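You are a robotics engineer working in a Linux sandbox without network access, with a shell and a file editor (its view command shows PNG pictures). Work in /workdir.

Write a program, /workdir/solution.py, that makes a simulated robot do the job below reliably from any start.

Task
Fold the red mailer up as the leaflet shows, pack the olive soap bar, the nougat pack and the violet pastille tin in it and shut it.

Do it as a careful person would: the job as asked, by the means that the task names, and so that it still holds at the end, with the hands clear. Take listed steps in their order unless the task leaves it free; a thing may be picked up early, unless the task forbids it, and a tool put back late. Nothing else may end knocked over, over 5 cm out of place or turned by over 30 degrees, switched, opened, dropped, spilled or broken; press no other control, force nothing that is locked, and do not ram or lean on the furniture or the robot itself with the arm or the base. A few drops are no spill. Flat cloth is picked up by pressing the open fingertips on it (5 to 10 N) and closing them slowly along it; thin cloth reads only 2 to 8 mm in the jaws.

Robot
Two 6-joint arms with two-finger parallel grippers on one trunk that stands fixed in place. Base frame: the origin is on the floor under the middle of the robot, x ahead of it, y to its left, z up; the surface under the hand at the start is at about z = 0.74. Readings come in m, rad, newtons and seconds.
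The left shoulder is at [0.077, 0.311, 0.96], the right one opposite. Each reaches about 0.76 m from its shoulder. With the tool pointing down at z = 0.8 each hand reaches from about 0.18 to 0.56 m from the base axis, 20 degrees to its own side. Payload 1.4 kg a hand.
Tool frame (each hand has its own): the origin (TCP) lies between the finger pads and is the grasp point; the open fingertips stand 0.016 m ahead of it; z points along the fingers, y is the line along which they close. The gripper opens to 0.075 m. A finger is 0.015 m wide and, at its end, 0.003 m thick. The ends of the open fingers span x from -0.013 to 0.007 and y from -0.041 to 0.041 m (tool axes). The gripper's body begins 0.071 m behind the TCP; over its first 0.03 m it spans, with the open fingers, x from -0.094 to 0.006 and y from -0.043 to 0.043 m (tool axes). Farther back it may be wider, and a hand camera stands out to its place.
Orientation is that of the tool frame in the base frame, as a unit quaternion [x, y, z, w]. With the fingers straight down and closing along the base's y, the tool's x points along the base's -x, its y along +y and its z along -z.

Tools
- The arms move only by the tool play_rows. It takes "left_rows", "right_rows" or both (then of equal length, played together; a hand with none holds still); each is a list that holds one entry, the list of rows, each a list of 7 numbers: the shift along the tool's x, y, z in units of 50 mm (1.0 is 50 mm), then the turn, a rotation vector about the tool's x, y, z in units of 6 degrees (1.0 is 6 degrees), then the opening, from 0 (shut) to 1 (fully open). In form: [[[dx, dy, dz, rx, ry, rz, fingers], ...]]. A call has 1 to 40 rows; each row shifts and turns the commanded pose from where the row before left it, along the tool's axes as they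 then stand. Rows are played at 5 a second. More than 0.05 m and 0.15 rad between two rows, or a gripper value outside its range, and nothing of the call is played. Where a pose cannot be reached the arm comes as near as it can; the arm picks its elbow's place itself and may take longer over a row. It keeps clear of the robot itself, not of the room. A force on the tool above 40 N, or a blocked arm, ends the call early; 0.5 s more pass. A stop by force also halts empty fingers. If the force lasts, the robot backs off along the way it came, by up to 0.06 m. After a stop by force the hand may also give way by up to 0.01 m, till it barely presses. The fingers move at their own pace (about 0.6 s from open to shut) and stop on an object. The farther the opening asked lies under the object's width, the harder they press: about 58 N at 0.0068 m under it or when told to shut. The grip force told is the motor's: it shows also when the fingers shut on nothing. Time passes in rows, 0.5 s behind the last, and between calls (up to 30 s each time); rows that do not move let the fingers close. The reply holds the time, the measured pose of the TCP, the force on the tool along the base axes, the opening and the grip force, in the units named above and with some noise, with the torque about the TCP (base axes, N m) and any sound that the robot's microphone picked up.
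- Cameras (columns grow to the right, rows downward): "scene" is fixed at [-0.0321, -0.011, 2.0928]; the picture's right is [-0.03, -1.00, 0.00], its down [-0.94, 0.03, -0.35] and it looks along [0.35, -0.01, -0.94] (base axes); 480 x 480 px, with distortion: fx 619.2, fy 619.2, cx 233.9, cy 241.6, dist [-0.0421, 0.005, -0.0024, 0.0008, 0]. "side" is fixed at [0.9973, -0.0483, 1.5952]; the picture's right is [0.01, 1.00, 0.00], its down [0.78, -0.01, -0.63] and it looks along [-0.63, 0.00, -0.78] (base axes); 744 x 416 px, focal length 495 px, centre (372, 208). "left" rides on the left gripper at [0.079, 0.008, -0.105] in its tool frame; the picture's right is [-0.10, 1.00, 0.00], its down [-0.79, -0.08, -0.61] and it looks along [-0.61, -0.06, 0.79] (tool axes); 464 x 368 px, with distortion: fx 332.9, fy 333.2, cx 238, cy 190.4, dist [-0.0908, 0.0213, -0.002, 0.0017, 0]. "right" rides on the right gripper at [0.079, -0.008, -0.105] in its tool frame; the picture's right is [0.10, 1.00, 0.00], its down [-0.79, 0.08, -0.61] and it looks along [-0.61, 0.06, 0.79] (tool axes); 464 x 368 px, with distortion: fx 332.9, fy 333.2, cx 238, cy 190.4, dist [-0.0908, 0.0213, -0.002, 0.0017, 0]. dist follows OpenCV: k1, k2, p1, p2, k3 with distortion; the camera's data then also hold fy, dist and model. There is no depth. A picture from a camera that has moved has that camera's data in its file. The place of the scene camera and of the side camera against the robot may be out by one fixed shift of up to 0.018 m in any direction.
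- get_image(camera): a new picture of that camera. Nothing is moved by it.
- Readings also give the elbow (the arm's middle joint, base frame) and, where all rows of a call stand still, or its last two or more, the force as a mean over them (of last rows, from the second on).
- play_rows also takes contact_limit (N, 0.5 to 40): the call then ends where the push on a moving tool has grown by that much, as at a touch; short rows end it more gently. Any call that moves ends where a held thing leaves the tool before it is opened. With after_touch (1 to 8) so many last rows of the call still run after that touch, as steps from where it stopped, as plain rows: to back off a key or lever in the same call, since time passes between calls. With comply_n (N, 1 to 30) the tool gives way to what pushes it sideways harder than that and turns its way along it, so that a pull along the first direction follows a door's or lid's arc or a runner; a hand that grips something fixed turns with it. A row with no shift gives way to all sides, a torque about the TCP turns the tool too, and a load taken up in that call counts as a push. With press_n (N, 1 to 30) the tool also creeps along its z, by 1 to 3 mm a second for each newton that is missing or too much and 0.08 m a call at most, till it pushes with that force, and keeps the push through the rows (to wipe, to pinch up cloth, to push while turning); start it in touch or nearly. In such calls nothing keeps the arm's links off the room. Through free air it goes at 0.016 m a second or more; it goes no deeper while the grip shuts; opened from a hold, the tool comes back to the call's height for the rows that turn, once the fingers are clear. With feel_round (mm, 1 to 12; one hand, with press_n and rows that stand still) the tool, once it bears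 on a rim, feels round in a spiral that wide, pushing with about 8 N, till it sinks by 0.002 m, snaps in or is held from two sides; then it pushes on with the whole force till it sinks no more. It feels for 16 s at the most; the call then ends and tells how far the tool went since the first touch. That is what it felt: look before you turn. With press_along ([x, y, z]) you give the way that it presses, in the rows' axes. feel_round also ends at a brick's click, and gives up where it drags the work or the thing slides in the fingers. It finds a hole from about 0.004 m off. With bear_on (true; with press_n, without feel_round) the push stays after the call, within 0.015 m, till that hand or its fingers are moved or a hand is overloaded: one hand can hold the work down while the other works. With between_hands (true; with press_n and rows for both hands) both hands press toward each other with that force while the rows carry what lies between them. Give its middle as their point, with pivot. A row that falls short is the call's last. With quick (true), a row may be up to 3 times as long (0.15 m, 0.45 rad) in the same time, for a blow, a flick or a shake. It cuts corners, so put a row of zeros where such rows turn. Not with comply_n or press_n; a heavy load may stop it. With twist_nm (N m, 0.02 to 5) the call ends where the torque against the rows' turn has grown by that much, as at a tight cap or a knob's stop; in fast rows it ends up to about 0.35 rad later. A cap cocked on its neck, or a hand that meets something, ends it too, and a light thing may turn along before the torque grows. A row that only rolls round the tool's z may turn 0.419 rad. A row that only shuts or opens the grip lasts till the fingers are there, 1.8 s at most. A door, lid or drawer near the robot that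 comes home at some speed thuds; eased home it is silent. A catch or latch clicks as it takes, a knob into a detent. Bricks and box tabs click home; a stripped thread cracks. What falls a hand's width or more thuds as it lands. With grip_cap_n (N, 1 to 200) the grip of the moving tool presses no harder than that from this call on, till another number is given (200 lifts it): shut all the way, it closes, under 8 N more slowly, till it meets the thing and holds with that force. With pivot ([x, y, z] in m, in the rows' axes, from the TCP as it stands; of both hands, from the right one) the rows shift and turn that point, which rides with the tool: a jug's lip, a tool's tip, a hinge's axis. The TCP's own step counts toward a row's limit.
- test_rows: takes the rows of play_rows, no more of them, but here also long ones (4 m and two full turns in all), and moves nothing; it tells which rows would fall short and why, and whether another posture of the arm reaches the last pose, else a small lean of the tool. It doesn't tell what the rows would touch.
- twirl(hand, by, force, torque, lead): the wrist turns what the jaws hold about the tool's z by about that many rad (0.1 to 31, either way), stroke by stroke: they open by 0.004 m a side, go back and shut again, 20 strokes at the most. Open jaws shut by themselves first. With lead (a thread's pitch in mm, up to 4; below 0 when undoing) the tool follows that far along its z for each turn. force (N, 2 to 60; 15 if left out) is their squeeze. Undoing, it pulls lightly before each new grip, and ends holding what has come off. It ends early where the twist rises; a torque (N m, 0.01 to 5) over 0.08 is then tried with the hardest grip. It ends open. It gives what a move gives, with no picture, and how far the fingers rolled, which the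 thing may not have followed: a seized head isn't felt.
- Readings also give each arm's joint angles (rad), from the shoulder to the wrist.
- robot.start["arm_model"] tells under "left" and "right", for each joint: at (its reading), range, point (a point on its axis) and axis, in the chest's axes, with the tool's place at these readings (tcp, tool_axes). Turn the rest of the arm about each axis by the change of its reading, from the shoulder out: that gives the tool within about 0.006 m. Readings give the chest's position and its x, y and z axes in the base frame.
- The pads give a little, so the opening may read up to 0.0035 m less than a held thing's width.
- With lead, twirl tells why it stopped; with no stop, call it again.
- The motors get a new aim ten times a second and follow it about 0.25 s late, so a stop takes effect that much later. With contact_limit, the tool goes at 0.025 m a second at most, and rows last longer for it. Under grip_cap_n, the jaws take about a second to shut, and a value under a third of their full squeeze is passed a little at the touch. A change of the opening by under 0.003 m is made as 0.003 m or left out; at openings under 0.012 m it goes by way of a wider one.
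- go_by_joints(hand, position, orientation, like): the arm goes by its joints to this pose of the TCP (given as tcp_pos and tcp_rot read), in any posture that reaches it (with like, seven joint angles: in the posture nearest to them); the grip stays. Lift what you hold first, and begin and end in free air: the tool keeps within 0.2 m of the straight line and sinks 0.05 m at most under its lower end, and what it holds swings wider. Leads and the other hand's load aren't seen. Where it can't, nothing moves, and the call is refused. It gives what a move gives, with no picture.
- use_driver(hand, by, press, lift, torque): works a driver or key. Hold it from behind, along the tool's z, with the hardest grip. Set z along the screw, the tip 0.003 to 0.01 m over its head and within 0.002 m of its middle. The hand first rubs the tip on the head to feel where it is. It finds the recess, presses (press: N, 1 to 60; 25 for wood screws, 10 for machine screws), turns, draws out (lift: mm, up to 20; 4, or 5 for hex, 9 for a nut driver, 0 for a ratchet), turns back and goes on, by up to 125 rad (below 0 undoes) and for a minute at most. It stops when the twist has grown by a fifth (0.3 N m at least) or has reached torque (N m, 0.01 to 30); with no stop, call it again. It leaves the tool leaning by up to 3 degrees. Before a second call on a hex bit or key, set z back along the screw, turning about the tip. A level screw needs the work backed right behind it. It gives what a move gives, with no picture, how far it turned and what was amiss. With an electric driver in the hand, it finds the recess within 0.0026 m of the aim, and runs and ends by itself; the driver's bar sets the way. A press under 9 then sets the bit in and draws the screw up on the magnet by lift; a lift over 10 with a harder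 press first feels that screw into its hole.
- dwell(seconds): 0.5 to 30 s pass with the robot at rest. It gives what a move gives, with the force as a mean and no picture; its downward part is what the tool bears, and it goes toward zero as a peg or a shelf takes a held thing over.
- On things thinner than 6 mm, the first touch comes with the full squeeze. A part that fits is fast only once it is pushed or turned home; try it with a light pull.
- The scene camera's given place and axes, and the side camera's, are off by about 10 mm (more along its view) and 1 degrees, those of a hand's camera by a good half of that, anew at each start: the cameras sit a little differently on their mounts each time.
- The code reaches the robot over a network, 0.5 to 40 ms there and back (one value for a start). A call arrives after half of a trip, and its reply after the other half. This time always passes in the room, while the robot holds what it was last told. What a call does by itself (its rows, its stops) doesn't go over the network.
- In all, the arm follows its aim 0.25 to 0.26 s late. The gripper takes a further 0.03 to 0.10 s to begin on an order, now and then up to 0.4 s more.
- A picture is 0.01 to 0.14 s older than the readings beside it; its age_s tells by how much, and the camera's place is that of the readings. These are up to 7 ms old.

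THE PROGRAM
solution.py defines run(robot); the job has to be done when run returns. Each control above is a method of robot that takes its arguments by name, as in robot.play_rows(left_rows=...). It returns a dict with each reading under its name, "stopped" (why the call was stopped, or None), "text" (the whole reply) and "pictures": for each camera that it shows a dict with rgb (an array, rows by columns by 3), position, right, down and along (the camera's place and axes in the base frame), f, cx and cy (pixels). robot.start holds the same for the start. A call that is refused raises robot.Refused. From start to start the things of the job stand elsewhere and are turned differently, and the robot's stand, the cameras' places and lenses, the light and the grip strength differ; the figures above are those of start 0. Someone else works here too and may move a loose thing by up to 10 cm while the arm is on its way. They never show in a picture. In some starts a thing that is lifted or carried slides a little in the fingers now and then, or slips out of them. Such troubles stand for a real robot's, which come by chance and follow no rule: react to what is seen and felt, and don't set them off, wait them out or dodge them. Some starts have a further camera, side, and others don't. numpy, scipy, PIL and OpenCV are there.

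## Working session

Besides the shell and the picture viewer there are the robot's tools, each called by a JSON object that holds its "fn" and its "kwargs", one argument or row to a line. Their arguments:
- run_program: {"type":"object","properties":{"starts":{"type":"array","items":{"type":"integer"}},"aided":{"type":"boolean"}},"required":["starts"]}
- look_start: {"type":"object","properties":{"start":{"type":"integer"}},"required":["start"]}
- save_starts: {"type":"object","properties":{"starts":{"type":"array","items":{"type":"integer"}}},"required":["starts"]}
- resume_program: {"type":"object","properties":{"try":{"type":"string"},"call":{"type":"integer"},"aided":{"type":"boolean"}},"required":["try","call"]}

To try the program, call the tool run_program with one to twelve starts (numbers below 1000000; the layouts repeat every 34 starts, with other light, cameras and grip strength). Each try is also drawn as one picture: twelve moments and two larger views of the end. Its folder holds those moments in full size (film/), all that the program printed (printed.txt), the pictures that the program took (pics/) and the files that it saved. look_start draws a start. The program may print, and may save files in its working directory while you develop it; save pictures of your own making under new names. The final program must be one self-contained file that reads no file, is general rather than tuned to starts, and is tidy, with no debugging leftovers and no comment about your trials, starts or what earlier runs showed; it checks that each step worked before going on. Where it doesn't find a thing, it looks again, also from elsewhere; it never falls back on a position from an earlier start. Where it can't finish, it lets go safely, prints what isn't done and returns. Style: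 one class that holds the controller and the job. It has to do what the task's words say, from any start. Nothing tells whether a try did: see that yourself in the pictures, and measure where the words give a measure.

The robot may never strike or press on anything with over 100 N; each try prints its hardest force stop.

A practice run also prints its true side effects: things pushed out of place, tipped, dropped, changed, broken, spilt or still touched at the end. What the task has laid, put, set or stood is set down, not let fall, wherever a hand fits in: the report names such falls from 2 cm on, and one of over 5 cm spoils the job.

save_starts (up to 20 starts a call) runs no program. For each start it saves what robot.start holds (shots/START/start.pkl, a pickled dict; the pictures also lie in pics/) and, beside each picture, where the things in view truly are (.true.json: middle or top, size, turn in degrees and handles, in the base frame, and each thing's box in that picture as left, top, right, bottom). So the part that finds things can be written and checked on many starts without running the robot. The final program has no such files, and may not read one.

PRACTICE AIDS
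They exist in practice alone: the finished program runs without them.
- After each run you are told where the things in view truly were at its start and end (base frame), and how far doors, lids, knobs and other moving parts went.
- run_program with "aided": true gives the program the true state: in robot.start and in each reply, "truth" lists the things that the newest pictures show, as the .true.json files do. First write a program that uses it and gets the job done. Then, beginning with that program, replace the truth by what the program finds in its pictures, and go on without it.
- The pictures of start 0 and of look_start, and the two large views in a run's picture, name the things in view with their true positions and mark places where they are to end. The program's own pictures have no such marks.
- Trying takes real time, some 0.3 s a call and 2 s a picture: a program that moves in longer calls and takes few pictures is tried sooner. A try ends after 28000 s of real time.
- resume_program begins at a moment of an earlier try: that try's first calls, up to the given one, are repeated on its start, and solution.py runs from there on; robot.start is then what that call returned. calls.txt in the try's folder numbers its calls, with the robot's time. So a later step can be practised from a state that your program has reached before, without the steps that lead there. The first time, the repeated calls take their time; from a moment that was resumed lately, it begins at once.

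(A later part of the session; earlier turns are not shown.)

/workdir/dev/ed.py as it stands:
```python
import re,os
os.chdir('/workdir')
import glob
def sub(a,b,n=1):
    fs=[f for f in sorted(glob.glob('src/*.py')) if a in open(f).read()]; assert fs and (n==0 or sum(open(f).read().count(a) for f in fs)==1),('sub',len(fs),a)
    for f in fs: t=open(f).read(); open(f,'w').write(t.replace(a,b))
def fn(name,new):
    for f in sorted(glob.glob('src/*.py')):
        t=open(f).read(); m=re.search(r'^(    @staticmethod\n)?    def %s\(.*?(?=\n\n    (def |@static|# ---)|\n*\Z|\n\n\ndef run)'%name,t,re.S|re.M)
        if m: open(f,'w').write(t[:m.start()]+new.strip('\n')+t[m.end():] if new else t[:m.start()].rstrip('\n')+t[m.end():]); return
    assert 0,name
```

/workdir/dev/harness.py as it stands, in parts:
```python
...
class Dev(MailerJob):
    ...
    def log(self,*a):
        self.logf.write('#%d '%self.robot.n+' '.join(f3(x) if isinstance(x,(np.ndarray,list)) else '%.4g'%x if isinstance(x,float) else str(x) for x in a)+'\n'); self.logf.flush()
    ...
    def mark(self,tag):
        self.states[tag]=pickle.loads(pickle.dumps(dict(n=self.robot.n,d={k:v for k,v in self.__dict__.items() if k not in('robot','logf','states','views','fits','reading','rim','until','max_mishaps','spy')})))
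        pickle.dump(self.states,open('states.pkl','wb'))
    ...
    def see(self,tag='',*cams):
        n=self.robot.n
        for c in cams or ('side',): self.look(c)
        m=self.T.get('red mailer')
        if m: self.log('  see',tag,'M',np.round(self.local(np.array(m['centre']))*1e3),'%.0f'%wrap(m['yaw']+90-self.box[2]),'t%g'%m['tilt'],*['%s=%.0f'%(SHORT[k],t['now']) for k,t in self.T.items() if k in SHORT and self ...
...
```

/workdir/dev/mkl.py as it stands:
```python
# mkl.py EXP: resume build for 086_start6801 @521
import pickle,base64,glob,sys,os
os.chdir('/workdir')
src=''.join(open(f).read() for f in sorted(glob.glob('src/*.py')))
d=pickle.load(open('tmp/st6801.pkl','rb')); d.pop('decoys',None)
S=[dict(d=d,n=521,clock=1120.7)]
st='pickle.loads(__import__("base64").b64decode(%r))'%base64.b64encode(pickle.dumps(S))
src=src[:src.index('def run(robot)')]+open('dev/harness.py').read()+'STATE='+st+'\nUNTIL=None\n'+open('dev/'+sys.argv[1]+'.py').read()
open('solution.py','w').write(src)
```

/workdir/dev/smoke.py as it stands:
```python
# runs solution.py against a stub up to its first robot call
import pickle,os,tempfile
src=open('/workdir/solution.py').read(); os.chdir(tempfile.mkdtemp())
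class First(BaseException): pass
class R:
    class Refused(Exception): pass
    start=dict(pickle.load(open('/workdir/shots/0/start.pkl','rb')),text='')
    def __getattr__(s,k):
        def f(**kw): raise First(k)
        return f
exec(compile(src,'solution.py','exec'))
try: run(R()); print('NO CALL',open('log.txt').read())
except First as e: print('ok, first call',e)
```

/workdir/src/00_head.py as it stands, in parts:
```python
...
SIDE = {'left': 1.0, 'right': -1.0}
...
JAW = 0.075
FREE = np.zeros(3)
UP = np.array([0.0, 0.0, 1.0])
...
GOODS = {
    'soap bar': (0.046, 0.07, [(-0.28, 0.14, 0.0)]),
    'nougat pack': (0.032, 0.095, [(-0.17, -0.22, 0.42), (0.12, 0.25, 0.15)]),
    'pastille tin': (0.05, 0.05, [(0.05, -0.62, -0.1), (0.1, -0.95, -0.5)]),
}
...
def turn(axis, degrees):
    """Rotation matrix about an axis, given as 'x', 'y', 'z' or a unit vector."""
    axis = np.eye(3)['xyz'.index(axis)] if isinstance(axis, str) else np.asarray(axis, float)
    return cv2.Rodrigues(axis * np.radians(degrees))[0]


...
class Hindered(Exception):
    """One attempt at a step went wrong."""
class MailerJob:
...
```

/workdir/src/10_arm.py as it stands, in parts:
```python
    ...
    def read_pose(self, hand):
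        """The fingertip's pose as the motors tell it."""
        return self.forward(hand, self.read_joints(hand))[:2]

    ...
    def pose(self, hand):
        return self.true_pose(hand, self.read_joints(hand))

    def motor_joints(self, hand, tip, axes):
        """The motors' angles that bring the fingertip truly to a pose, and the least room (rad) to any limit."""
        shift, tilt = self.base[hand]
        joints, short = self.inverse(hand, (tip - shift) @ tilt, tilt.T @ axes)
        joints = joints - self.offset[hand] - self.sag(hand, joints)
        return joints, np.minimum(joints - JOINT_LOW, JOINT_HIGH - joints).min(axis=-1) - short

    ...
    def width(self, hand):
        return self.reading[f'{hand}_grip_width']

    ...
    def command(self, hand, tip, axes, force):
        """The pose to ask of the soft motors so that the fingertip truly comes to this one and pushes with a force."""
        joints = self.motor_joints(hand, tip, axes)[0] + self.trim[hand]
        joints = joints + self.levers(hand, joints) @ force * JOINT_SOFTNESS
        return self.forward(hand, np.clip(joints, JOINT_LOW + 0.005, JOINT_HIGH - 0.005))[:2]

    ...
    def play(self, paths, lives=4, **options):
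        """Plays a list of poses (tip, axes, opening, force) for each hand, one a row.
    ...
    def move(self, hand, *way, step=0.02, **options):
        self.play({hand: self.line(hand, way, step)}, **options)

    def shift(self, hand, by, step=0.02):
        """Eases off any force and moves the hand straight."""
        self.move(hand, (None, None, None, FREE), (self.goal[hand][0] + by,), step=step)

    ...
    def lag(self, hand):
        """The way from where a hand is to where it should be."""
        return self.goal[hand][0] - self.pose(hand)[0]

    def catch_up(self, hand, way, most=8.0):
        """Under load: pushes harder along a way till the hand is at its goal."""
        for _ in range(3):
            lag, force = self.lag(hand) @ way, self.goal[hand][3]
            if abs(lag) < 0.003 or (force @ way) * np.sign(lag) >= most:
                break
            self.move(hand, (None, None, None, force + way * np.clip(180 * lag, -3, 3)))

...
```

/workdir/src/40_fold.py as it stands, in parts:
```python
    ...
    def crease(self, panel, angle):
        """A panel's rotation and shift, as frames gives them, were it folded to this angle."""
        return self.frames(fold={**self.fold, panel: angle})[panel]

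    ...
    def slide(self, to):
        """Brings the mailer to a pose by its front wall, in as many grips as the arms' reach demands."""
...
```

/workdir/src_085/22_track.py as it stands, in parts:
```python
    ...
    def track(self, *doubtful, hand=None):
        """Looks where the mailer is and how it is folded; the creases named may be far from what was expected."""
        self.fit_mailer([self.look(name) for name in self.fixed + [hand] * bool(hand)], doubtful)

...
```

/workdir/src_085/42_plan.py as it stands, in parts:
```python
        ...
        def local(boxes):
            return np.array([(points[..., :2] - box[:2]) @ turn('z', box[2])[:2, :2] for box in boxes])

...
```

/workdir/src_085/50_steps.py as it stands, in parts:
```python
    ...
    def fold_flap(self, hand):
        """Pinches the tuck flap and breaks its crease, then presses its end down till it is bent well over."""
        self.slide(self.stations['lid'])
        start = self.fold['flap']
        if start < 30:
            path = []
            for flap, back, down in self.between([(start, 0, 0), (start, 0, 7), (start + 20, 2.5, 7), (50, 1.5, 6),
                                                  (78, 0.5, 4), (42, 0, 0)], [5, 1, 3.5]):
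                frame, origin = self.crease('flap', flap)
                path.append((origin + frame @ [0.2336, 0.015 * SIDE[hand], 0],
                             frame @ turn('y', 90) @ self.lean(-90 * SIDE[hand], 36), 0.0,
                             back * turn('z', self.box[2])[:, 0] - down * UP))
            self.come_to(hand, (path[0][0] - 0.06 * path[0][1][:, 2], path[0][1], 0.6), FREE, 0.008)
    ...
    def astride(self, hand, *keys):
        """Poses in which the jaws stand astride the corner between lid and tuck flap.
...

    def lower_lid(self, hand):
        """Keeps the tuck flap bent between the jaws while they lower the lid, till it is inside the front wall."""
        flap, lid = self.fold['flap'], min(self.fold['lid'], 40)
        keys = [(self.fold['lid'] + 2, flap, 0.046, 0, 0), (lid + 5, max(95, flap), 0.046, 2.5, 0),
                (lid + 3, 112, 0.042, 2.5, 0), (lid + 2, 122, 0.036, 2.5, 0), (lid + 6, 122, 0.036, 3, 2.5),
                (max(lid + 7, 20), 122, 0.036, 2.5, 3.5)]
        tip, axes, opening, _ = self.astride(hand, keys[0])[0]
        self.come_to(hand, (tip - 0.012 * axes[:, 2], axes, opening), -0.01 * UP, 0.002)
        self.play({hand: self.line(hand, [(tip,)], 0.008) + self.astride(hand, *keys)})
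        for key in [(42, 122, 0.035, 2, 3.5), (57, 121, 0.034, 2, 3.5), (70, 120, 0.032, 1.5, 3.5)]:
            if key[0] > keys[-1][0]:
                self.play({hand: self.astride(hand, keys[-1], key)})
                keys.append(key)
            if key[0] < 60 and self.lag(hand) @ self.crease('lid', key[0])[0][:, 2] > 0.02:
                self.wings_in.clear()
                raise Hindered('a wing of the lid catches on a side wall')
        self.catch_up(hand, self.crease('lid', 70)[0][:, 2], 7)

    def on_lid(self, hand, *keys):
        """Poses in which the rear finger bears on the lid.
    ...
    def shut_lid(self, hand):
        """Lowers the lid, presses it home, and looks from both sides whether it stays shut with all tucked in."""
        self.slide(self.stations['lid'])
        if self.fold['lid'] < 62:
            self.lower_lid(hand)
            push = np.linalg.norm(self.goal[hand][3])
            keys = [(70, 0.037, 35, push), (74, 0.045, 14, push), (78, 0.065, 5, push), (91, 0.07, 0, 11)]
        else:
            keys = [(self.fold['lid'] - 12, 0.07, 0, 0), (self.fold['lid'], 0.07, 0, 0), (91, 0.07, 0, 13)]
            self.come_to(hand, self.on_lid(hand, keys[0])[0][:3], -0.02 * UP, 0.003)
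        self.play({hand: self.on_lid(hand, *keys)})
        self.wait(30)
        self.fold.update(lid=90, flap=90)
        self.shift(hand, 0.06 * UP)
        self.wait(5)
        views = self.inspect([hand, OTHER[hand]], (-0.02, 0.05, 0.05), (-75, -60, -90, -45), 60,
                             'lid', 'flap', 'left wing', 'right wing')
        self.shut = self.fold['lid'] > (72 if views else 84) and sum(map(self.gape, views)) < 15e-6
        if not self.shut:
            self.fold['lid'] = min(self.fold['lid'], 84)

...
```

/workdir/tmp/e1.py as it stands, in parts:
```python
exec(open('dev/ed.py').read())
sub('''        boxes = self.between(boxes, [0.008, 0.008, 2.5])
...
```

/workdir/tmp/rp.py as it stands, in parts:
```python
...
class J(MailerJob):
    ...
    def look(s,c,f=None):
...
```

```bash
cd /workdir && export OMP_NUM_THREADS=1 && cat > dev/lid2.py <<'EOF'
def experiment(J):
    J.carried=set(GOODS); J.packed=dict.fromkeys(GOODS); J.goods={}; J.trim=dict.fromkeys(SIDE,np.zeros(6)); h='left'
    J.sent={h:J.read_pose(h) for h in SIDE}; J.goal={h:(*J.pose(h),J.width(h)/JAW,FREE) for h in SIDE}
    keys=[(42,122,.035,2,3.5),(57,121,.034,2,3.5),(70,120,.032,1.5,3.5)]
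    J.goal[h]=J.astride(h,keys[0])[0]; J.sent[h]=J.command(h,*J.goal[h][:2],J.goal[h][3])
    def spy(): J.st('',h); J.see('','side','scene','left')
    spy()
    for a,b in zip(keys,keys[1:]): J.play({h:J.astride(h,a,b)}); spy()
    J.catch_up(h,J.crease('lid',70)[0][:,2],7); spy()
    push=np.linalg.norm(J.goal[h][3]); keys=[(70,0.037,35,push),(74,0.045,14,push),(78,0.065,5,push),(91,0.07,0,11)]
    p=J.on_lid(h,*keys)
    for i in range(0,len(p),3): J.play({h:p[i:i+3]}); spy()
    J.shift(h,.06*UP); spy()
EOF
python3 dev/mkl.py lid2 && python3 dev/smoke.py
```

```text
ok, first call get_image
```

{"fn": "resume_program", "kwargs": {
  "try": "086_start6801",
  "call": 529,
  "aided": true
}}

```text
start 6801: the program ran to its end; ended at 1151 s after 40 calls; force stops 0; side effects: gift mailer lid is still touched; picture: runs/094_start6801/film.png
truly, at the start (base frame, m): red mailer middle [0.401, 0.063, 0.741], turned -62.0 degrees; olive soap bar middle [0.581, 0.275, 0.748], turned -79.0 degrees; red mailer inside top [0.405, 0.065, 0.743], turned -62.0 degrees; nougat pack middle [0.292, -0.176, 0.748], turned 31.0 degrees; violet pastille tin middle [0.424, 0.339, 0.748], turned -101.0 degrees; red mailer front wall middle [0.326, 0.024, 0.741], turned to 0.0 degrees (shut 90.0, open 0.0); red mailer right front ear middle [0.379, -0.076, 0.741], turned to -0.0 degrees (shut 90.0, open 0.0); red mailer left inner wall middle [0.311, 0.235, 0.741], turned to 0.0 degrees (shut 90.0, open 0.0); red mailer left wall top middle [0.327, 0.205, 0.741], turned to 0.0 degrees (shut 90.0, open 0.0); red mailer left front ear middle [0.274, 0.125, 0.741], turned to -0.0 degrees (shut 90.0, open 0.0); red mailer left outer wall middle [0.343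, 0.174, 0.741], turned to -0.0 degrees (shut 90.0, open 0.0); red mailer left back ear middle [0.423, 0.203, 0.741], turned to 0.0 degrees (shut 90.0, open 0.0); red mailer right outer wall middle [0.459, -0.048, 0.741], turned to -0.0 degrees (shut 90.0, open 0.0); red mailer right wall top middle [0.475, -0.078, 0.741], turned to 0.0 degrees (shut 90.0, open 0.0); red mailer right inner wall middle [0.491, -0.109, 0.741], turned to 0.0 degrees (shut 90.0, open 0.0); red mailer left lid wing middle [0.503, 0.235, 0.741], turned to 0.0 degrees (shut 90.0, open 0.0)
truly, at the end (base frame, m): red mailer middle [0.421, 0.058, 0.741], turned -81.0 degrees; violet pastille tin middle [0.408, 0.02, 0.752], turned -80.0 degrees; red mailer tuck flap middle [0.362, 0.048, 0.854], turned to 55.1 degrees (shut 90.0, open 0.0); red mailer lid middle [0.431, 0.059, 0.834], turned to 54.4 degrees (shut 90.0, open 0.0); red mailer front wall middle [0.369, 0.049, 0.773], turned to 90.9 degrees (shut 90.0, open 0.0); red mailer left lid wing middle [0.404, 0.139, 0.815], turned to 88.9 degrees (shut 90.0, open 0.0); red mailer left wall top middle [0.407, 0.147, 0.805], turned to 87.8 degrees (shut 90.0, open 0.0); red mailer right lid wing middle [0.431, -0.024, 0.815], turned to 89.5 degrees (shut 90.0, open 0.0); red mailer right wall top middle [0.436, -0.031, 0.804], turned to 92.2 degrees (shut 90.0, open 0.0); red mailer left outer wall middle [0.406, 0.15, 0.773], turned to 89.6 degrees (shut 90.0, open 0.0); red mailer right inner wall middle [0.435, -0.027, 0.773], turned to 87.1 degrees (shut 90.0, open 0.0); red mailer right outer wall middle [0.437, -0.034, 0.773], turned to 89.6 degrees (shut 90.0, open 0.0); small tower leg middle [0.299, -0.446, 0.766], turned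 0.0 degrees; small tower leg middle [0.305, -0.383, 0.766], turned 90.0 degrees; small tower leg middle [0.299, -0.503, 0.766], turned -90.0 degrees; tower arch middle [0.368, -0.42, 0.762], turned -90.0 degrees
truly, parts that move: red mailer front wall turns from 90 (shut) to 0 (open) degrees: 0 at the start, 0 to 91.2 on the way, 90.9 at the end; red mailer right front ear turns from 90 (shut) to 0 (open) degrees: -0 at the start, -0 to -0 on the way, -0 at the end; red mailer left inner wall turns from 90 (shut) to 0 (open) degrees: 0 at the start, 0 to 91.5 on the way, 91.5 at the end; red mailer left wall top turns from 90 (shut) to 0 (open) degrees: 0 at the start, 0 to 87.8 on the way, 87.8 at the end; red mailer left front ear turns from 90 (shut) to 0 (open) degrees: -0 at the start, -0 to -0 on the way, -0 at the end; red mailer left outer wall turns from 90 (shut) to 0 (open) degrees: -0 at the start, -0 to 89.6 on the way, 89.6 at the end; red mailer left back ear turns from 90 (shut) to 0 (open) degrees: 0 at the start, 0 to 0 on the way, 0 at the end; red mailer right outer wall turns from 90 (shut) to 0 (open) degrees: -0 at the start, -0 to 89.6 on the way, 89.6 at the end
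```

```bash
cd /workdir && cut -c1-200 runs/094_start6801/log.txt; ls runs/094_start6801/pics | grep png | tail -40 | tr '\n' ' '
```

```text
#521  l at [-25.9 11.3 109] err [-17.5 -0.7 -6.6] F [1 -2 4] w 34.3
#524   see  M [3 0 1] -0 t0 flap=105 lid=53 LW=89 front=90 LT=88 RW=90 LI=92 LO=90 RT=92 RI=87 RO=90
#525  l at [-34.9 11.6 90.3] err [-15.8 -0.4 -7.3] F [-1 -1 3] w 35.2
#528   see  M [5 0 1] -0 t0 flap=95 lid=67 back=91
#529  l at [-36.2 16.4 73.6] err [-11.9 4.4 -7.1] F [1 -1 2] w 35.4
#532   see  M [11 3 1] -2 t0 flap=82 lid=79
#534  l at [-26.6 13.6 81.5] err [-2.2 1.6 0.8] F [-2 0 1] w 35.4
#537   see  M [21 2 1] -3 t0 lid=74
#538  l at [-34.4 11.8 82.1] err [-1.9 -0.2 1] F [-1 0 1] w 41.6
#541   see  M [20 3 1] -2 t0 flap=69
#542  l at [-39.1 9.9 85.2] err [0.7 -2.1 4.6] F [-1 1 2] w 51.7
#545   see  M [20 3 1] -2 t0
#546  l at [-51.7 13 75.8] err [-2.8 1 -1] F [-0 -0 2] w 65.3
#549   see  M [15 4 1] -1 t0 lid=83
#550  l at [-54.5 14.7 70] err [-2.6 2.7 1.3] F [-1 1 10] w 68.2
#553   see  M [15 4 1] -1 t0 flap=51 lid=86
#554  l at [-55.2 14.5 69.6] err [-2.7 2.5 3.6] F [-1 3 16] w 68.2
#557   see  M [15 4 1] -1 t0 flap=47
#558  l at [-53 11.2 127.6] err [-0.5 -0.8 1.6] F [1 1 -2] w 71.3
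#561   see  M [15 4 1] -1 t0 flap=55 lid=54
#561 clock 1151 real 49 cpu 1
587_side.png 588_scene.png 589_left.png 591_side.png 592_scene.png 593_left.png 595_side.png 596_scene.png 597_left.png 600_side.png 601_scene.png 602_left.png 604_side.png 605_scene.png 606_left.png 608_side.png 609_scene.png 610_left.png 612_side.png 613_scene.png 614_left.png 616_side.png 617_scene.png 618_left.png 620_side.png 621_scene.png 622_left.png 624_side.png 625_scene.png 626_left.png 
```

```bash
cd /workdir; grep -n "follow(\|catch_up(" src/*.py; grep -n "def fold_in" -A32 src/50_steps.py
```

```text
src/10_arm.py:206:    def catch_up(self, hand, way, most=8.0):
src/10_arm.py:214:    def follow(self, hand, path, most):
src/40_fold.py:288:                    self.catch_up(hand, ways[hand])
src/50_steps.py:19:        self.catch_up('left', self.crease('floor', 92)[0][:, 2])
src/50_steps.py:57:        self.catch_up('right', self.crease('back', 151)[0][:, 2])
src/50_steps.py:79:            self.follow(side, path + path[-1:] * 7, 7)
src/50_steps.py:84:            self.catch_up(side, home, 5)
src/50_steps.py:153:            self.catch_up(side, self.crease('back', 98)[0][:, 2], 3)
src/50_steps.py:335:        self.catch_up(hand, self.crease('lid', 70)[0][:, 2], 7)
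67:    def fold_in(self, side, part):
68-        """Pushes an ear or a wing round from outside and well into the box, and keeps it there a while."""
69-        s, panel = SIDE[side], f'{side} {part}'
70-        a, keys = TUCKS[part]
71-        keys = [(angle, a, s * b, s * yaw, 0, -62 * s) for angle, b, yaw in keys]
72-        path = self.shove(panel, *keys)
73-        across, home = (self.crease(panel, angle)[0][:, 2] for angle in (10, keys[-1][0]))
74-        lead = [(path[0][0] - gap * across, *path[0][1:]) for gap in (0.022, 0.017, 0.012, 0.008, 0.004)]
75-        self.travel(side, lead[0], 0.04 * path[0][1][:, 2])
76-        self.settle(side, 0.003)
77-        if part == 'wing':
78-            self.play({side: lead})
79-            self.follow(side, path + path[-1:] * 7, 7)
80-            self.wait(12)
81-            self.play({side: self.shove(panel, keys[-1], (80, *keys[-1][1:]))})
82-        else:
83-            self.play({side: lead + path + [(*path[-1], home)]})
84-            self.catch_up(side, home, 5)
85-            self.wait(12)
86-        self.fold[panel] = 88 if part == 'wing' else 85
87-        self.shift(side, -0.09 * self.goal[side][1][:, 2])
88-
89-    def fold_ears(self, side):
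90-        self.hold(OTHER[side], self.stations[f'{side} ears'], -0.02, 25, 8)
91-        for part in ('back ear', 'front ear'):
92-            if self.fold[f'{side} {part}'] < 65:
93-                self.fold_in(side, part)
94-        self.let_go(OTHER[side])
95-        self.park(OTHER[side])
96-        self.fold['back'] = min(self.fold['back'], 76)
97-        self.inspect([side], (0, 0.1, 0.03), (-90, -70, -50, -30), 0, 'back', f'{side} back ear', f'{side} front ear')
98-
99-    def lift_side(self, side):
```

```bash
cd /workdir && export OMP_NUM_THREADS=1 && cat > tmp/e2.py <<'EOF'
exec(open('dev/ed.py').read())
fn('follow','''    def follow(self, hand, path, most, patience=np.inf):
        """Under load: takes a path a few rows at a time, and adds to its push, up to most, as the hand strays from it.

        Tells whether it got through; it stops where the hand is farther off than patience allows."""
        path = [(*pose, FREE)[:4] for pose in path]
        extra = self.goal[hand][3] - path[0][3]
        for first in range(0, len(path), 3):
            extra = extra + 130 * self.lag(hand)
            extra /= max(np.linalg.norm(extra) / most, 1)
            self.play({hand: [(*pose[:3], pose[3] + extra) for pose in path[first:first + 3]]})
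            if np.linalg.norm(self.lag(hand)) > patience:
                return False
        return True
''')
fn('lower_lid','''    def lower_lid(self, hand):
        """Keeps the tuck flap bent between the jaws while they lower the lid, till it is inside the front wall."""
        flap, lid = self.fold['flap'], min(self.fold['lid'], 40)
        keys = [(self.fold['lid'] + 2, flap, 0.046, 0, 0), (lid + 5, max(95, flap), 0.046, 2, 0),
                (lid + 3, 112, 0.042, 2.5, 0), (lid + 2, 127, 0.036, 2.5, 0), (lid + 10, 127, 0.036, 2.5, 1.5),
                (56, 127, 0.035, 2.5, 2), (70, 125, 0.032, 2, 2.5)]
        tip, axes, opening, _ = self.astride(hand, keys[0])[0]
        self.come_to(hand, (tip - 0.012 * axes[:, 2], axes, opening), -0.01 * UP, 0.002)
        self.move(hand, (tip,), step=0.008)
        if not self.follow(hand, self.astride(hand, *keys[:-1]), 3, 0.016):
            self.wings_in.clear()
            raise Hindered('a wing of the lid catches on a side wall')
        self.follow(hand, self.astride(hand, *keys[-2:]) + self.astride(hand, keys[-1]) * 3, 4.5)
''')
sub('''            push = np.linalg.norm(self.goal[hand][3])
''','''            push = max(self.goal[hand][3] @ self.crease('lid', 70)[0][:, 2], 3.5)
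''')
sub('''        self.slide(self.stations['lid'])
        if self.fold['lid'] < 62:
''','''        if self.fold['lid'] < 35:
            self.slide(self.stations['lid'])
        if self.fold['lid'] < 62:
''')
EOF
python3 tmp/e2.py && cat > dev/lid3.py <<'EOF'
BIAS=np.array([-.009,0,0])
Dev_play=Dev.play
def spy_play(J,paths,*a,**k):
    Dev_play(J,paths,*a,**k)
    if getattr(J,'spying',0) and 'left' in paths:
        J.k=getattr(J,'k',0)+1; h='left'
        if J.k%2 or J.k>9:
            n=J.robot.n; J.look('side'); T=J.T; e=turn('z',-J.box[2])
            J.log('err',np.round(-e@J.lag(h)*1e3),'F',np.round(e@J.goal[h][3],1),'M',np.round(J.local(np.array(T['red mailer']['centre']))[:2]*1e3),'lid %.0f flap %.0f'%(T['lid']['now'],T['flap']['now']))
Dev.play=spy_play
def come_to(J,*a):
    MailerJob.come_to(J,*a); J.spying=1
    q=J.motor_joints('left',*J.goal['left'][:2])[0]; J.q=J.motor_joints('left',J.goal['left'][0]+turn('z',J.box[2])@BIAS,J.goal['left'][1])[0]-q; J.ramp=0
Dev.come_to=come_to
def follow(J,*a):
    if not J.ramp: J.trim['left']=J.trim['left']+J.q; J.ramp=1
    return MailerJob.follow(J,*a)
Dev.follow=follow
def inspect(J,*a): J.spying=0; return MailerJob.inspect(J,*a)
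Dev.inspect=inspect
def experiment(J):
    J.sent={h:J.read_pose(h) for h in SIDE}; J.goal={h:(*J.pose(h),J.width(h)/JAW,FREE) for h in SIDE}; J.trim=dict.fromkeys(SIDE,np.zeros(6))
    J.carried=set(GOODS); J.packed=dict.fromkeys(GOODS); J.goods={}
    J.track(); J.shut_lid('left'); J.log('shut',J.shut); J.mark('b')
EOF
python3 dev/mkl.py lid3 && python3 dev/smoke.py
```

```text
ok, first call get_image
```

{"fn": "resume_program", "kwargs": {
  "try": "086_start6801",
  "call": 521,
  "aided": true
}}

```text
start 6801: the program ran to its end; ended at 1201 s after 45 calls; force stops 0; side effects: none; picture: runs/095_start6801/film.png
truly, at the start (base frame, m): red mailer middle [0.401, 0.063, 0.741], turned -62.0 degrees; olive soap bar middle [0.581, 0.275, 0.748], turned -79.0 degrees; red mailer inside top [0.405, 0.065, 0.743], turned -62.0 degrees; nougat pack middle [0.292, -0.176, 0.748], turned 31.0 degrees; violet pastille tin middle [0.424, 0.339, 0.748], turned -101.0 degrees; red mailer front wall middle [0.326, 0.024, 0.741], turned to 0.0 degrees (shut 90.0, open 0.0); red mailer right front ear middle [0.379, -0.076, 0.741], turned to -0.0 degrees (shut 90.0, open 0.0); red mailer left inner wall middle [0.311, 0.235, 0.741], turned to 0.0 degrees (shut 90.0, open 0.0); red mailer left wall top middle [0.327, 0.205, 0.741], turned to 0.0 degrees (shut 90.0, open 0.0); red mailer left front ear middle [0.274, 0.125, 0.741], turned to -0.0 degrees (shut 90.0, open 0.0); red mailer left outer wall middle [0.343, 0.174, 0.741], turned to -0.0 degrees (shut 90.0, open 0.0); red mailer left back ear middle [0.423, 0.203, 0.741], turned to 0.0 degrees (shut 90.0, open 0.0); red mailer right outer wall middle [0.459, -0.048, 0.741],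 turned to -0.0 degrees (shut 90.0, open 0.0); red mailer right wall top middle [0.475, -0.078, 0.741], turned to 0.0 degrees (shut 90.0, open 0.0); red mailer right inner wall middle [0.491, -0.109, 0.741], turned to 0.0 degrees (shut 90.0, open 0.0); red mailer left lid wing middle [0.503, 0.235, 0.741], turned to 0.0 degrees (shut 90.0, open 0.0)
truly, at the end (base frame, m): small tower leg middle [0.299, -0.446, 0.766], turned 0.0 degrees; small tower leg middle [0.305, -0.383, 0.766], turned 90.0 degrees; small tower leg middle [0.299, -0.503, 0.766], turned -90.0 degrees; tower arch middle [0.368, -0.42, 0.762], turned -90.0 degrees; small tower leg middle [0.299, -0.314, 0.766], turned -90.0 degrees; tower arch middle [0.368, -0.335, 0.762], turned -90.0 degrees; narrow tower shaft middle [0.34, -0.56, 0.761], turned -90.0 degrees; tower arch middle [0.42, -0.42, 0.762], turned -90.0 degrees; tower arch middle [0.42, -0.335, 0.762], turned -90.0 degrees; large tower leg middle [0.487, -0.417, 0.773], turned -90.0 degrees; large tower leg middle [0.497, -0.331, 0.773], turned 180.0 degrees; tower base middle [0.5, -0.555, 0.747], turned -90.0 degrees; large tower leg middle [0.57, -0.417, 0.773], turned -90.0 degrees; large tower leg middle [0.57, -0.341, 0.773], turned 0.0 degrees
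truly, parts that move: red mailer front wall turns from 90 (shut) to 0 (open) degrees: 0 at the start, 0 to 90.5 on the way, 89.4 at the end; red mailer right front ear turns from 90 (shut) to 0 (open) degrees: -0 at the start, -0 to -0 on the way, -0 at the end; red mailer left inner wall turns from 90 (shut) to 0 (open) degrees: 0 at the start, 0 to 91.5 on the way, 91.5 at the end; red mailer left wall top turns from 90 (shut) to 0 (open) degrees: 0 at the start, 0 to 87.8 on the way, 87.8 at the end; red mailer left front ear turns from 90 (shut) to 0 (open) degrees: -0 at the start, -0 to -0 on the way, -0 at the end; red mailer left outer wall turns from 90 (shut) to 0 (open) degrees: -0 at the start, -0 to 89.6 on the way, 89.6 at the end; red mailer left back ear turns from 90 (shut) to 0 (open) degrees: 0 at the start, 0 to 0 on the way, 0 at the end; red mailer right outer wall turns from 90 (shut) to 0 (open) degrees: -0 at the start, -0 to 89.6 on the way, 89.6 at the end
```

```bash
cd /workdir && cut -c1-200 runs/095_start6801/log.txt
```

```text
#523 = B(407 51 10) 
#528 = B(407 51 10)  front=90 back=90 flap=68 LO=90 LT=88 LI=92 LW=89 RT=92 RI=87 RW=90
#530 err [0 -1 4] F [0 0 0] M [3 1] lid 1 flap 68
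#533 err [-3 0 2] F [1.1 0.2 -1.7] M [3 1] lid 5 flap 92
#536 err [-3 2 2] F [2.1 -0 -3] M [3 1] lid 5 flap 116
#539 err [3 -1 4] F [1.8 -0.3 -3.8] M [3 1] lid 5 flap 131
#542 err [5 -0 6] F [1.7 -0.2 -5.1] M [3 1] lid 30 flap 134
#544 err [-7 4 -4] F [1.6 -0.1 -5.9] M [1 4] lid 55 flap 127
#546 err [-7 4 -2] F [2.7 -0.7 -5.4] M [1 4] lid 58 flap 127
#548 err [-5 3 3] F [3.6 -1.3 -5.1] M [1 4] lid 64 flap 127
#550 err [-3 4 4] F [4.2 -1.6 -5.6] M [1 4] lid 66 flap 127
#552 err [-3 4 4] F [4.1 -1.9 -5.7] M [1 4] lid 66 flap 127
#554 err [-17 12 -3] F [-0 -0 -11] M [-16 11] lid 92 flap 88
#557 err [-11 4 -3] F [0 0 0] M [-16 10] lid 91 flap 88
#566 = B(388 59 14) d(-20 8 4) lid=91/95 flap=88/95 RO=90 RW=90/100
#566 shut True
#566 clock 1201 real 146 cpu 4
```

```bash
cd /workdir && export OMP_NUM_THREADS=1 && cat > tmp/e3.py <<'EOF'
exec(open('dev/ed.py').read())
sub('''            push = max(self.goal[hand][3] @ self.crease('lid', 70)[0][:, 2], 3.5)
            keys = [(70, 0.037, 35, push), (74, 0.045, 14, push), (78, 0.065, 5, push), (91, 0.07, 0, 11)]
''','''            keys = [(70, 0.037, 35, 3), (74, 0.045, 14, 3), (78, 0.065, 5, 4), (91, 0.07, 0, 10)]
''')
sub('''        self.play({hand: self.on_lid(hand, *keys)})
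''','''        self.follow(hand, self.on_lid(hand, *keys), 4)
''')
sub('''(91, 0.07, 0, 13)]''','''(91, 0.07, 0, 12)]''')
EOF
python3 tmp/e3.py && sed -i 's/^BIAS=.*/BIAS=np.array([.007,0,.007])/; s/if J.k%2 or J.k>9:/if J.k%2 or J.k>7:/' dev/lid3.py && python3 dev/mkl.py lid3 && python3 dev/smoke.py
```

```text
ok, first call get_image
```

{"fn": "resume_program", "kwargs": {
  "try": "086_start6801",
  "call": 521,
  "aided": true
}}

```text
start 6801: the program ran to its end; ended at 1202 s after 52 calls; force stops 0; side effects: none; picture: runs/096_start6801/film.png
truly, at the start (base frame, m): red mailer middle [0.401, 0.063, 0.741], turned -62.0 degrees; olive soap bar middle [0.581, 0.275, 0.748], turned -79.0 degrees; red mailer inside top [0.405, 0.065, 0.743], turned -62.0 degrees; nougat pack middle [0.292, -0.176, 0.748], turned 31.0 degrees; violet pastille tin middle [0.424, 0.339, 0.748], turned -101.0 degrees; red mailer front wall middle [0.326, 0.024, 0.741], turned to 0.0 degrees (shut 90.0, open 0.0); red mailer right front ear middle [0.379, -0.076, 0.741], turned to -0.0 degrees (shut 90.0, open 0.0); red mailer left inner wall middle [0.311, 0.235, 0.741], turned to 0.0 degrees (shut 90.0, open 0.0); red mailer left wall top middle [0.327, 0.205, 0.741], turned to 0.0 degrees (shut 90.0, open 0.0); red mailer left front ear middle [0.274, 0.125, 0.741], turned to -0.0 degrees (shut 90.0, open 0.0); red mailer left outer wall middle [0.343, 0.174, 0.741], turned to -0.0 degrees (shut 90.0, open 0.0); red mailer left back ear middle [0.423, 0.203, 0.741], turned to 0.0 degrees (shut 90.0, open 0.0); red mailer right outer wall middle [0.459, -0.048, 0.741], turned to -0.0 degrees (shut 90.0, open 0.0); red mailer right wall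 top middle [0.475, -0.078, 0.741], turned to 0.0 degrees (shut 90.0, open 0.0); red mailer right inner wall middle [0.491, -0.109, 0.741], turned to 0.0 degrees (shut 90.0, open 0.0); red mailer left lid wing middle [0.503, 0.235, 0.741], turned to 0.0 degrees (shut 90.0, open 0.0)
truly, at the end (base frame, m): small tower leg middle [0.299, -0.446, 0.766], turned 0.0 degrees; small tower leg middle [0.305, -0.383, 0.766], turned 90.0 degrees; small tower leg middle [0.299, -0.503, 0.766], turned -90.0 degrees; tower arch middle [0.368, -0.42, 0.762], turned -90.0 degrees; small tower leg middle [0.299, -0.314, 0.766], turned -90.0 degrees; tower arch middle [0.368, -0.335, 0.762], turned -90.0 degrees; narrow tower shaft middle [0.34, -0.56, 0.761], turned -90.0 degrees; tower arch middle [0.42, -0.42, 0.762], turned -90.0 degrees; tower arch middle [0.42, -0.335, 0.762], turned -90.0 degrees; large tower leg middle [0.487, -0.417, 0.773], turned -90.0 degrees; large tower leg middle [0.497, -0.331, 0.773], turned 180.0 degrees; tower base middle [0.5, -0.555, 0.747], turned -90.0 degrees; large tower leg middle [0.57, -0.417, 0.773], turned -90.0 degrees; large tower leg middle [0.57, -0.341, 0.773], turned 0.0 degrees
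truly, parts that move: red mailer front wall turns from 90 (shut) to 0 (open) degrees: 0 at the start, 0 to 90.5 on the way, 89.4 at the end; red mailer right front ear turns from 90 (shut) to 0 (open) degrees: -0 at the start, -0 to -0 on the way, -0 at the end; red mailer left inner wall turns from 90 (shut) to 0 (open) degrees: 0 at the start, 0 to 91.5 on the way, 91.5 at the end; red mailer left wall top turns from 90 (shut) to 0 (open) degrees: 0 at the start, 0 to 87.8 on the way, 87.8 at the end; red mailer left front ear turns from 90 (shut) to 0 (open) degrees: -0 at the start, -0 to -0 on the way, -0 at the end; red mailer left outer wall turns from 90 (shut) to 0 (open) degrees: -0 at the start, -0 to 89.6 on the way, 89.6 at the end; red mailer left back ear turns from 90 (shut) to 0 (open) degrees: 0 at the start, 0 to 0 on the way, 0 at the end; red mailer right outer wall turns from 90 (shut) to 0 (open) degrees: -0 at the start, -0 to 89.6 on the way, 89.6 at the end
```

```bash
cd /workdir && cut -c1-200 runs/096_start6801/log.txt
```

```text
#523 = B(407 51 10) 
#528 = B(407 51 10)  front=90 back=90 flap=68 LO=90 LT=88 LI=92 LW=89 RT=92 RI=87 RW=90
#530 err [0 -1 5] F [0 0 0] M [3 1] lid 1 flap 68
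#533 err [-1 1 1] F [-0.5 0.2 -2.7] M [3 1] lid 4 flap 93
#536 err [-4 3 2] F [-0.1 -0.2 -3.6] M [3 1] lid 4 flap 114
#539 err [2 -1 1] F [-0.4 -0.5 -4.3] M [3 1] lid 11 flap 131
#541 err [9 -1 5] F [-0.2 -0.4 -4.7] M [3 1] lid 11 flap 135
#543 err [5 -2 2] F [-0.8 -0.2 -5.5] M [3 1] lid 32 flap 137
#545 err [-0 -1 -3] F [-0.8 0.1 -5.7] M [3 1] lid 51 flap 135
#547 err [-1 -1 -3] F [-0.6 0.2 -5.2] M [3 1] lid 56 flap 135
#549 err [1 -2 -3] F [-0.5 0.4 -4.8] M [3 1] lid 67 flap 134
#551 err [1 -1 -4] F [-0.6 0.6 -4.4] M [3 1] lid 72 flap 133
#553 err [1 -1 -4] F [-0.7 0.7 -3.9] M [3 1] lid 72 flap 133
#555 err [6 -0 -1] F [-0.7 0.8 -3.4] M [1 2] lid 70 flap 120
#557 err [1 2 -2] F [-1.4 0.8 -3.6] M [-2 2] lid 75 flap 102
#559 err [-0 3 -5] F [-1.6 0.6 -5.6] M [-6 3] lid 85 flap 95
#561 err [1 4 -1] F [-0.7 0.1 -9.6] M [-6 3] lid 92 flap 88
#564 err [8 -4 7] F [0 0 0] M [-6 3] lid 92 flap 88
#573 = B(399 54 12) d(-9 3 2) lid=92 flap=88/105 RO=90 RW=90/100
#573 shut True
#573 clock 1202 real 143 cpu 4
```

```bash
cd /workdir && export OMP_NUM_THREADS=1 && cat > tmp/e4.py <<'EOF'
exec(open('dev/ed.py').read())
sub('''(lid + 2, 127, 0.036, 2.5, 0), (lid + 10, 127, 0.036, 2.5, 1.5),
                (56, 127, 0.035, 2.5, 2), (70, 125, 0.032, 2, 2.5)]''','''(lid + 2, 121, 0.036, 2.5, 0), (lid + 10, 121, 0.036, 2.5, 1.5),
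                (56, 121, 0.035, 2.5, 2), (70, 120, 0.032, 2, 2.5)]''')
sub('''3, 0.016):''','''3, 0.018):''')
EOF
python3 tmp/e4.py && sed -i 's/^BIAS=.*/BIAS=np.zeros(3)/; s/if J.k%2 or J.k>7:/if J.k<11 or J.k%2:/; s/J.track(); J.shut_lid/J.box=np.array([.417,.058,8]); J.fold.update(lid=56,flap=51); J.track(); J.shut_lid/' dev/lid3.py && python3 dev/mkl.py lid3 && python3 dev/smoke.py
```

```text
ok, first call get_image
```

{"fn": "resume_program", "kwargs": {
  "try": "086_start6801",
  "call": 545,
  "aided": true
}}

```text
start 6801: the program ran to its end; ended at 1275 s after 45 calls; force stops 0; side effects: none; picture: runs/097_start6801/film.png
truly, at the start (base frame, m): red mailer middle [0.401, 0.063, 0.741], turned -62.0 degrees; olive soap bar middle [0.581, 0.275, 0.748], turned -79.0 degrees; red mailer inside top [0.405, 0.065, 0.743], turned -62.0 degrees; nougat pack middle [0.292, -0.176, 0.748], turned 31.0 degrees; violet pastille tin middle [0.424, 0.339, 0.748], turned -101.0 degrees; red mailer front wall middle [0.326, 0.024, 0.741], turned to 0.0 degrees (shut 90.0, open 0.0); red mailer right front ear middle [0.379, -0.076, 0.741], turned to -0.0 degrees (shut 90.0, open 0.0); red mailer left inner wall middle [0.311, 0.235, 0.741], turned to 0.0 degrees (shut 90.0, open 0.0); red mailer left wall top middle [0.327, 0.205, 0.741], turned to 0.0 degrees (shut 90.0, open 0.0); red mailer left front ear middle [0.274, 0.125, 0.741], turned to -0.0 degrees (shut 90.0, open 0.0); red mailer left outer wall middle [0.343, 0.174, 0.741], turned to -0.0 degrees (shut 90.0, open 0.0); red mailer left back ear middle [0.423, 0.203, 0.741], turned to 0.0 degrees (shut 90.0, open 0.0); red mailer right outer wall middle [0.459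, -0.048, 0.741], turned to -0.0 degrees (shut 90.0, open 0.0); red mailer right wall top middle [0.475, -0.078, 0.741], turned to 0.0 degrees (shut 90.0, open 0.0); red mailer right inner wall middle [0.491, -0.109, 0.741], turned to 0.0 degrees (shut 90.0, open 0.0); red mailer left lid wing middle [0.503, 0.235, 0.741], turned to 0.0 degrees (shut 90.0, open 0.0)
truly, at the end (base frame, m): red mailer middle [0.449, 0.063, 0.741], turned -88.0 degrees; nougat pack middle [0.476, 0.032, 0.751], turned 0.0 degrees; violet pastille tin middle [0.43, 0.025, 0.752], turned -88.0 degrees; small tower leg middle [0.299, -0.446, 0.766], turned 0.0 degrees; small tower leg middle [0.305, -0.383, 0.766], turned 90.0 degrees; small tower leg middle [0.299, -0.503, 0.766], turned -90.0 degrees; tower arch middle [0.368, -0.42, 0.762], turned -90.0 degrees; small tower leg middle [0.299, -0.314, 0.766], turned -90.0 degrees; tower arch middle [0.368, -0.335, 0.762], turned -90.0 degrees; narrow tower shaft middle [0.34, -0.56, 0.761], turned -90.0 degrees; tower arch middle [0.42, -0.42, 0.762], turned -90.0 degrees; tower arch middle [0.42, -0.335, 0.762], turned -90.0 degrees; large tower leg middle [0.487, -0.417, 0.773], turned -90.0 degrees; large tower leg middle [0.497, -0.331, 0.773], turned 180.0 degrees; tower base middle [0.5, -0.555, 0.747], turned -90.0 degrees; large tower leg middle [0.57, -0.417, 0.773], turned -90.0 degrees
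truly, parts that move: red mailer front wall turns from 90 (shut) to 0 (open) degrees: 0 at the start, 0 to 91.2 on the way, 90.7 at the end; red mailer right front ear turns from 90 (shut) to 0 (open) degrees: -0 at the start, -0 to -0 on the way, -0 at the end; red mailer left inner wall turns from 90 (shut) to 0 (open) degrees: 0 at the start, 0 to 91.5 on the way, 91.5 at the end; red mailer left wall top turns from 90 (shut) to 0 (open) degrees: 0 at the start, 0 to 87.8 on the way, 87.8 at the end; red mailer left front ear turns from 90 (shut) to 0 (open) degrees: -0 at the start, -0 to -0 on the way, -0 at the end; red mailer left outer wall turns from 90 (shut) to 0 (open) degrees: -0 at the start, -0 to 89.6 on the way, 89.6 at the end; red mailer left back ear turns from 90 (shut) to 0 (open) degrees: 0 at the start, 0 to 0 on the way, 0 at the end; red mailer right outer wall turns from 90 (shut) to 0 (open) degrees: -0 at the start, -0 to 89.6 on the way, 89.6 at the end
```

```bash
cd /workdir && cut -c1-200 runs/097_start6801/log.txt
```

```text
#523 = B(418 58 7) 
#527 = B(418 57 7)  front=91 lid=54 flap=55/49 LO=90 LT=88 LW=89 RO=90 RT=92 RI=87 RW=90
#529 err [-1 2 -3] F [0 0 0] M [3 1] lid 54 flap 62
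#531 err [1 -3 1] F [0.5 -0.3 0.1] M [3 1] lid 54 flap 66
#533 err [-1 -1 -2] F [0.7 0.1 -0.4] M [4 1] lid 54 flap 73
#535 err [0 3 -3] F [1.2 0.2 -0.7] M [13 1] lid 55 flap 75
#537 err [2 1 -1] F [1.4 -0.2 -0.7] M [23 -1] lid 56 flap 75
#539 err [2 0 -0] F [1.3 -0.3 -0.8] M [29 -2] lid 56 flap 76
#541 err [-1 1 -5] F [0.3 -0.3 -1.6] M [30 -2] lid 66 flap 71
#543 err [0 1 -4] F [0.4 -0.4 -1.3] M [30 -2] lid 69 flap 71
#545 err [1 -1 1] F [0.4 -0.5 -0.8] M [30 -2] lid 73 flap 71
#547 err [1 -1 0] F [0.3 -0.4 -0.9] M [30 -2] lid 75 flap 70
#549 err [1 -1 0] F [0.2 -0.3 -0.9] M [30 -2] lid 75 flap 70
#552 err [3 -0 -1] F [0 0.1 -1.4] M [30 -2] lid 79 flap 68
#555 err [2 2 4] F [0.5 0 -7.6] M [31 -1] lid 86 flap 46
#566 = B(446 63 2) d(29 5 -5) back=91 RW=90/77
#566 shut False
#566 clock 1275 real 147 cpu 4
```

```bash
cd /workdir && export OMP_NUM_THREADS=1 && cat > tmp/e5.py <<'EOF'
exec(open('dev/ed.py').read())
fn('lower_lid','''    def lower_lid(self, hand):
        """Keeps the tuck flap bent between the jaws while they lower the lid, till it is inside the front wall."""
        flap, lid = self.fold['flap'], self.fold['lid']
        keys = [(lid + 2, flap, 0.046, 0, 0)] + [(min(lid + ahead, 53), *key) for ahead, *key in (
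            (5, max(95, flap), 0.046, 2, 0), (3, 112, 0.042, 2.5, 0), (2, 121, 0.036, 2.5, 0),
            (10, 121, 0.036, 2.5, 1.5))] + [(56, 121, 0.035, 2.5, 2), (70, 120, 0.032, 2, 2.5)]
        tip, axes, opening, _ = self.astride(hand, keys[0])[0]
        self.come_to(hand, (tip - 0.012 * axes[:, 2], axes, opening), -0.01 * UP, 0.002)
        self.move(hand, (tip,), step=0.008)
        if not self.follow(hand, self.astride(hand, *keys[:-1]), 3, 0.018):
            self.wings_in.clear()
            raise Hindered('a wing of the lid catches on a side wall')
        self.follow(hand, self.astride(hand, *keys[-2:]) + self.astride(hand, keys[-1]) * 3, 4.5)
''')
EOF
python3 tmp/e5.py && python3 dev/mkl.py lid3 && python3 dev/smoke.py
```

```text
ok, first call get_image
```

{"fn": "resume_program", "kwargs": {
  "try": "086_start6801",
  "call": 545,
  "aided": true
}}

```text
start 6801: the program ran to its end; ended at 1275 s after 45 calls; force stops 0; side effects: none; picture: runs/098_start6801/film.png
truly, at the start (base frame, m): red mailer middle [0.401, 0.063, 0.741], turned -62.0 degrees; olive soap bar middle [0.581, 0.275, 0.748], turned -79.0 degrees; red mailer inside top [0.405, 0.065, 0.743], turned -62.0 degrees; nougat pack middle [0.292, -0.176, 0.748], turned 31.0 degrees; violet pastille tin middle [0.424, 0.339, 0.748], turned -101.0 degrees; red mailer front wall middle [0.326, 0.024, 0.741], turned to 0.0 degrees (shut 90.0, open 0.0); red mailer right front ear middle [0.379, -0.076, 0.741], turned to -0.0 degrees (shut 90.0, open 0.0); red mailer left inner wall middle [0.311, 0.235, 0.741], turned to 0.0 degrees (shut 90.0, open 0.0); red mailer left wall top middle [0.327, 0.205, 0.741], turned to 0.0 degrees (shut 90.0, open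 0.0); red mailer left front ear middle [0.274, 0.125, 0.741], turned to -0.0 degrees (shut 90.0, open 0.0); red mailer left outer wall middle [0.343, 0.174, 0.741], turned to -0.0 degrees (shut 90.0, open 0.0); red mailer left back ear middle [0.423, 0.203, 0.741], turned to 0.0 degrees (shut 90.0, open 0.0); red mailer right outer wall middle [0.459, -0.048, 0.741], turned to -0.0 degrees (shut 90.0, open 0.0); red mailer right wall top middle [0.475, -0.078, 0.741], turned to 0.0 degrees (shut 90.0, open 0.0); red mailer right inner wall middle [0.491, -0.109, 0.741], turned to 0.0 degrees (shut 90.0, open 0.0); red mailer left lid wing middle [0.503, 0.235, 0.741], turned to 0.0 degrees (shut 90.0, open 0.0)
truly, at the end (base frame, m): red mailer middle [0.446, 0.063, 0.741], turned -87.0 degrees; nougat pack middle [0.474, 0.033, 0.751], turned 0.0 degrees; violet pastille tin middle [0.427, 0.025, 0.752], turned -87.0 degrees; small tower leg middle [0.299, -0.446, 0.766], turned 0.0 degrees; small tower leg middle [0.305, -0.383, 0.766], turned 90.0 degrees; small tower leg middle [0.299, -0.503, 0.766], turned -90.0 degrees; tower arch middle [0.368, -0.42, 0.762], turned -90.0 degrees; small tower leg middle [0.299, -0.314, 0.766], turned -90.0 degrees; tower arch middle [0.368, -0.335, 0.762], turned -90.0 degrees; narrow tower shaft middle [0.34, -0.56, 0.761], turned -90.0 degrees; tower arch middle [0.42, -0.42, 0.762], turned -90.0 degrees; tower arch middle [0.42, -0.335, 0.762], turned -90.0 degrees; large tower leg middle [0.487, -0.417, 0.773], turned -90.0 degrees; large tower leg middle [0.497, -0.331, 0.773], turned 180.0 degrees; tower base middle [0.5, -0.555, 0.747], turned -90.0 degrees; large tower leg middle [0.57, -0.417, 0.773], turned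 -90.0 degrees
truly, parts that move: red mailer front wall turns from 90 (shut) to 0 (open) degrees: 0 at the start, 0 to 91.2 on the way, 90.7 at the end; red mailer right front ear turns from 90 (shut) to 0 (open) degrees: -0 at the start, -0 to -0 on the way, -0 at the end; red mailer left inner wall turns from 90 (shut) to 0 (open) degrees: 0 at the start, 0 to 0 on the way, 0 at the end; red mailer left wall top turns from 90 (shut) to 0 (open) degrees: 0 at the start, 0 to 87.8 on the way, 87.8 at the end; red mailer left front ear turns from 90 (shut) to 0 (open) degrees: -0 at the start, -0 to -0 on the way, -0 at the end; red mailer left outer wall turns from 90 (shut) to 0 (open) degrees: -0 at the start, -0 to 89.6 on the way, 89.6 at the end; red mailer left back ear turns from 90 (shut) to 0 (open) degrees: 0 at the start, 0 to 0 on the way, 0 at the end; red mailer right outer wall turns from 90 (shut) to 0 (open) degrees: -0 at the start, -0 to 89.6 on the way, 89.6 at the end
```

```bash
cd /workdir && cut -c1-200 runs/098_start6801/log.txt
```

```text
#523 = B(418 58 8) 
#528 = B(418 57 7)  front=91 lid=54 flap=55/49 LO=90 LT=88 LW=89 RO=90 RT=92 RI=87 RW=90
#530 err [0 0 -0] F [0 0 0] M [3 1] lid 54 flap 61
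#532 err [-1 -1 0] F [0.3 -0 -0.2] M [3 1] lid 55 flap 68
#534 err [-1 -0 -1] F [0.9 0.1 -0.6] M [4 1] lid 55 flap 78
#536 err [2 1 -1] F [1.4 0.1 -0.8] M [4 1] lid 57 flap 79
#538 err [1 1 -1] F [1.5 -0 -1] M [4 1] lid 59 flap 80
#540 err [2 -0 0] F [1.5 -0.2 -1.1] M [4 1] lid 62 flap 81
#542 err [-3 2 -6] F [0.2 -0.2 -2.6] M [4 1] lid 69 flap 71
#544 err [-1 2 -3] F [0.7 -0.5 -1.9] M [4 1] lid 75 flap 71
#546 err [-0 1 -2] F [0.9 -0.7 -1.5] M [27 -1] lid 77 flap 71
#548 err [0 1 -1] F [0.9 -0.8 -1.3] M [28 -1] lid 76 flap 71
#550 err [8 -6 5] F [0.9 -0.9 -1.1] M [28 -1] lid 73 flap 69
#553 err [1 1 -4] F [-0.4 -0 -4.3] M [28 -1] lid 85 flap 61
#557 err [4 -1 -3] F [0 0 0] M [28 -1] lid 58 flap 55
#566 = B(443 63 3) d(26 5 -5) back=91
#566 shut False
#566 clock 1275 real 140 cpu 4
```

```bash
cd /workdir && export OMP_NUM_THREADS=1 && python3 - <<'EOF'
import cv2,numpy as np,glob
fs=sorted(glob.glob('runs/098_start6801/pics/*_side.png')); fs=[f for f in fs if int(f.split('/')[-1][:3])>600][2:10]; T=[]
for f in fs:
    im=cv2.imread(f)[110:270,330:490]; im=cv2.resize(im,(370,370),interpolation=cv2.INTER_CUBIC); cv2.putText(im,f.split('/')[-1],(3,20),0,.6,(0,255,255),2); T.append(im)
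while len(T)%4: T.append(T[0]*0)
cv2.imwrite('tmp/m.png',np.vstack([np.hstack(T[i:i+4]) for i in range(0,len(T),4)]))
EOF
grep -E "^#(529|531|533|535|537|539) l" runs/098_start6801/trace.txt
```

```text
#529 l at [-53 12 122] err [0 0 -0] F [-1 3 1] cmdF [0 0 0] w 56.1
#531 l at [-48 11 116] err [-1 -1 0] F [-1 0 0] cmdF [0 -0 -0] w 56.1
#533 l at [-41 12 109] err [-1 -0 -1] F [-3 3 1] cmdF [1 0 -1] w 56.1
#535 l at [-30 13 104] err [2 1 -1] F [-2 1 -0] cmdF [1 0 -1] w 56.1
#537 l at [-21 13 101] err [1 1 -1] F [-2 0 1] cmdF [1 -0 -1] w 56.1
#539 l at [-16 12 100] err [2 -0 0] F [-3 3 1] cmdF [2 -0 -1] w 42.9
```

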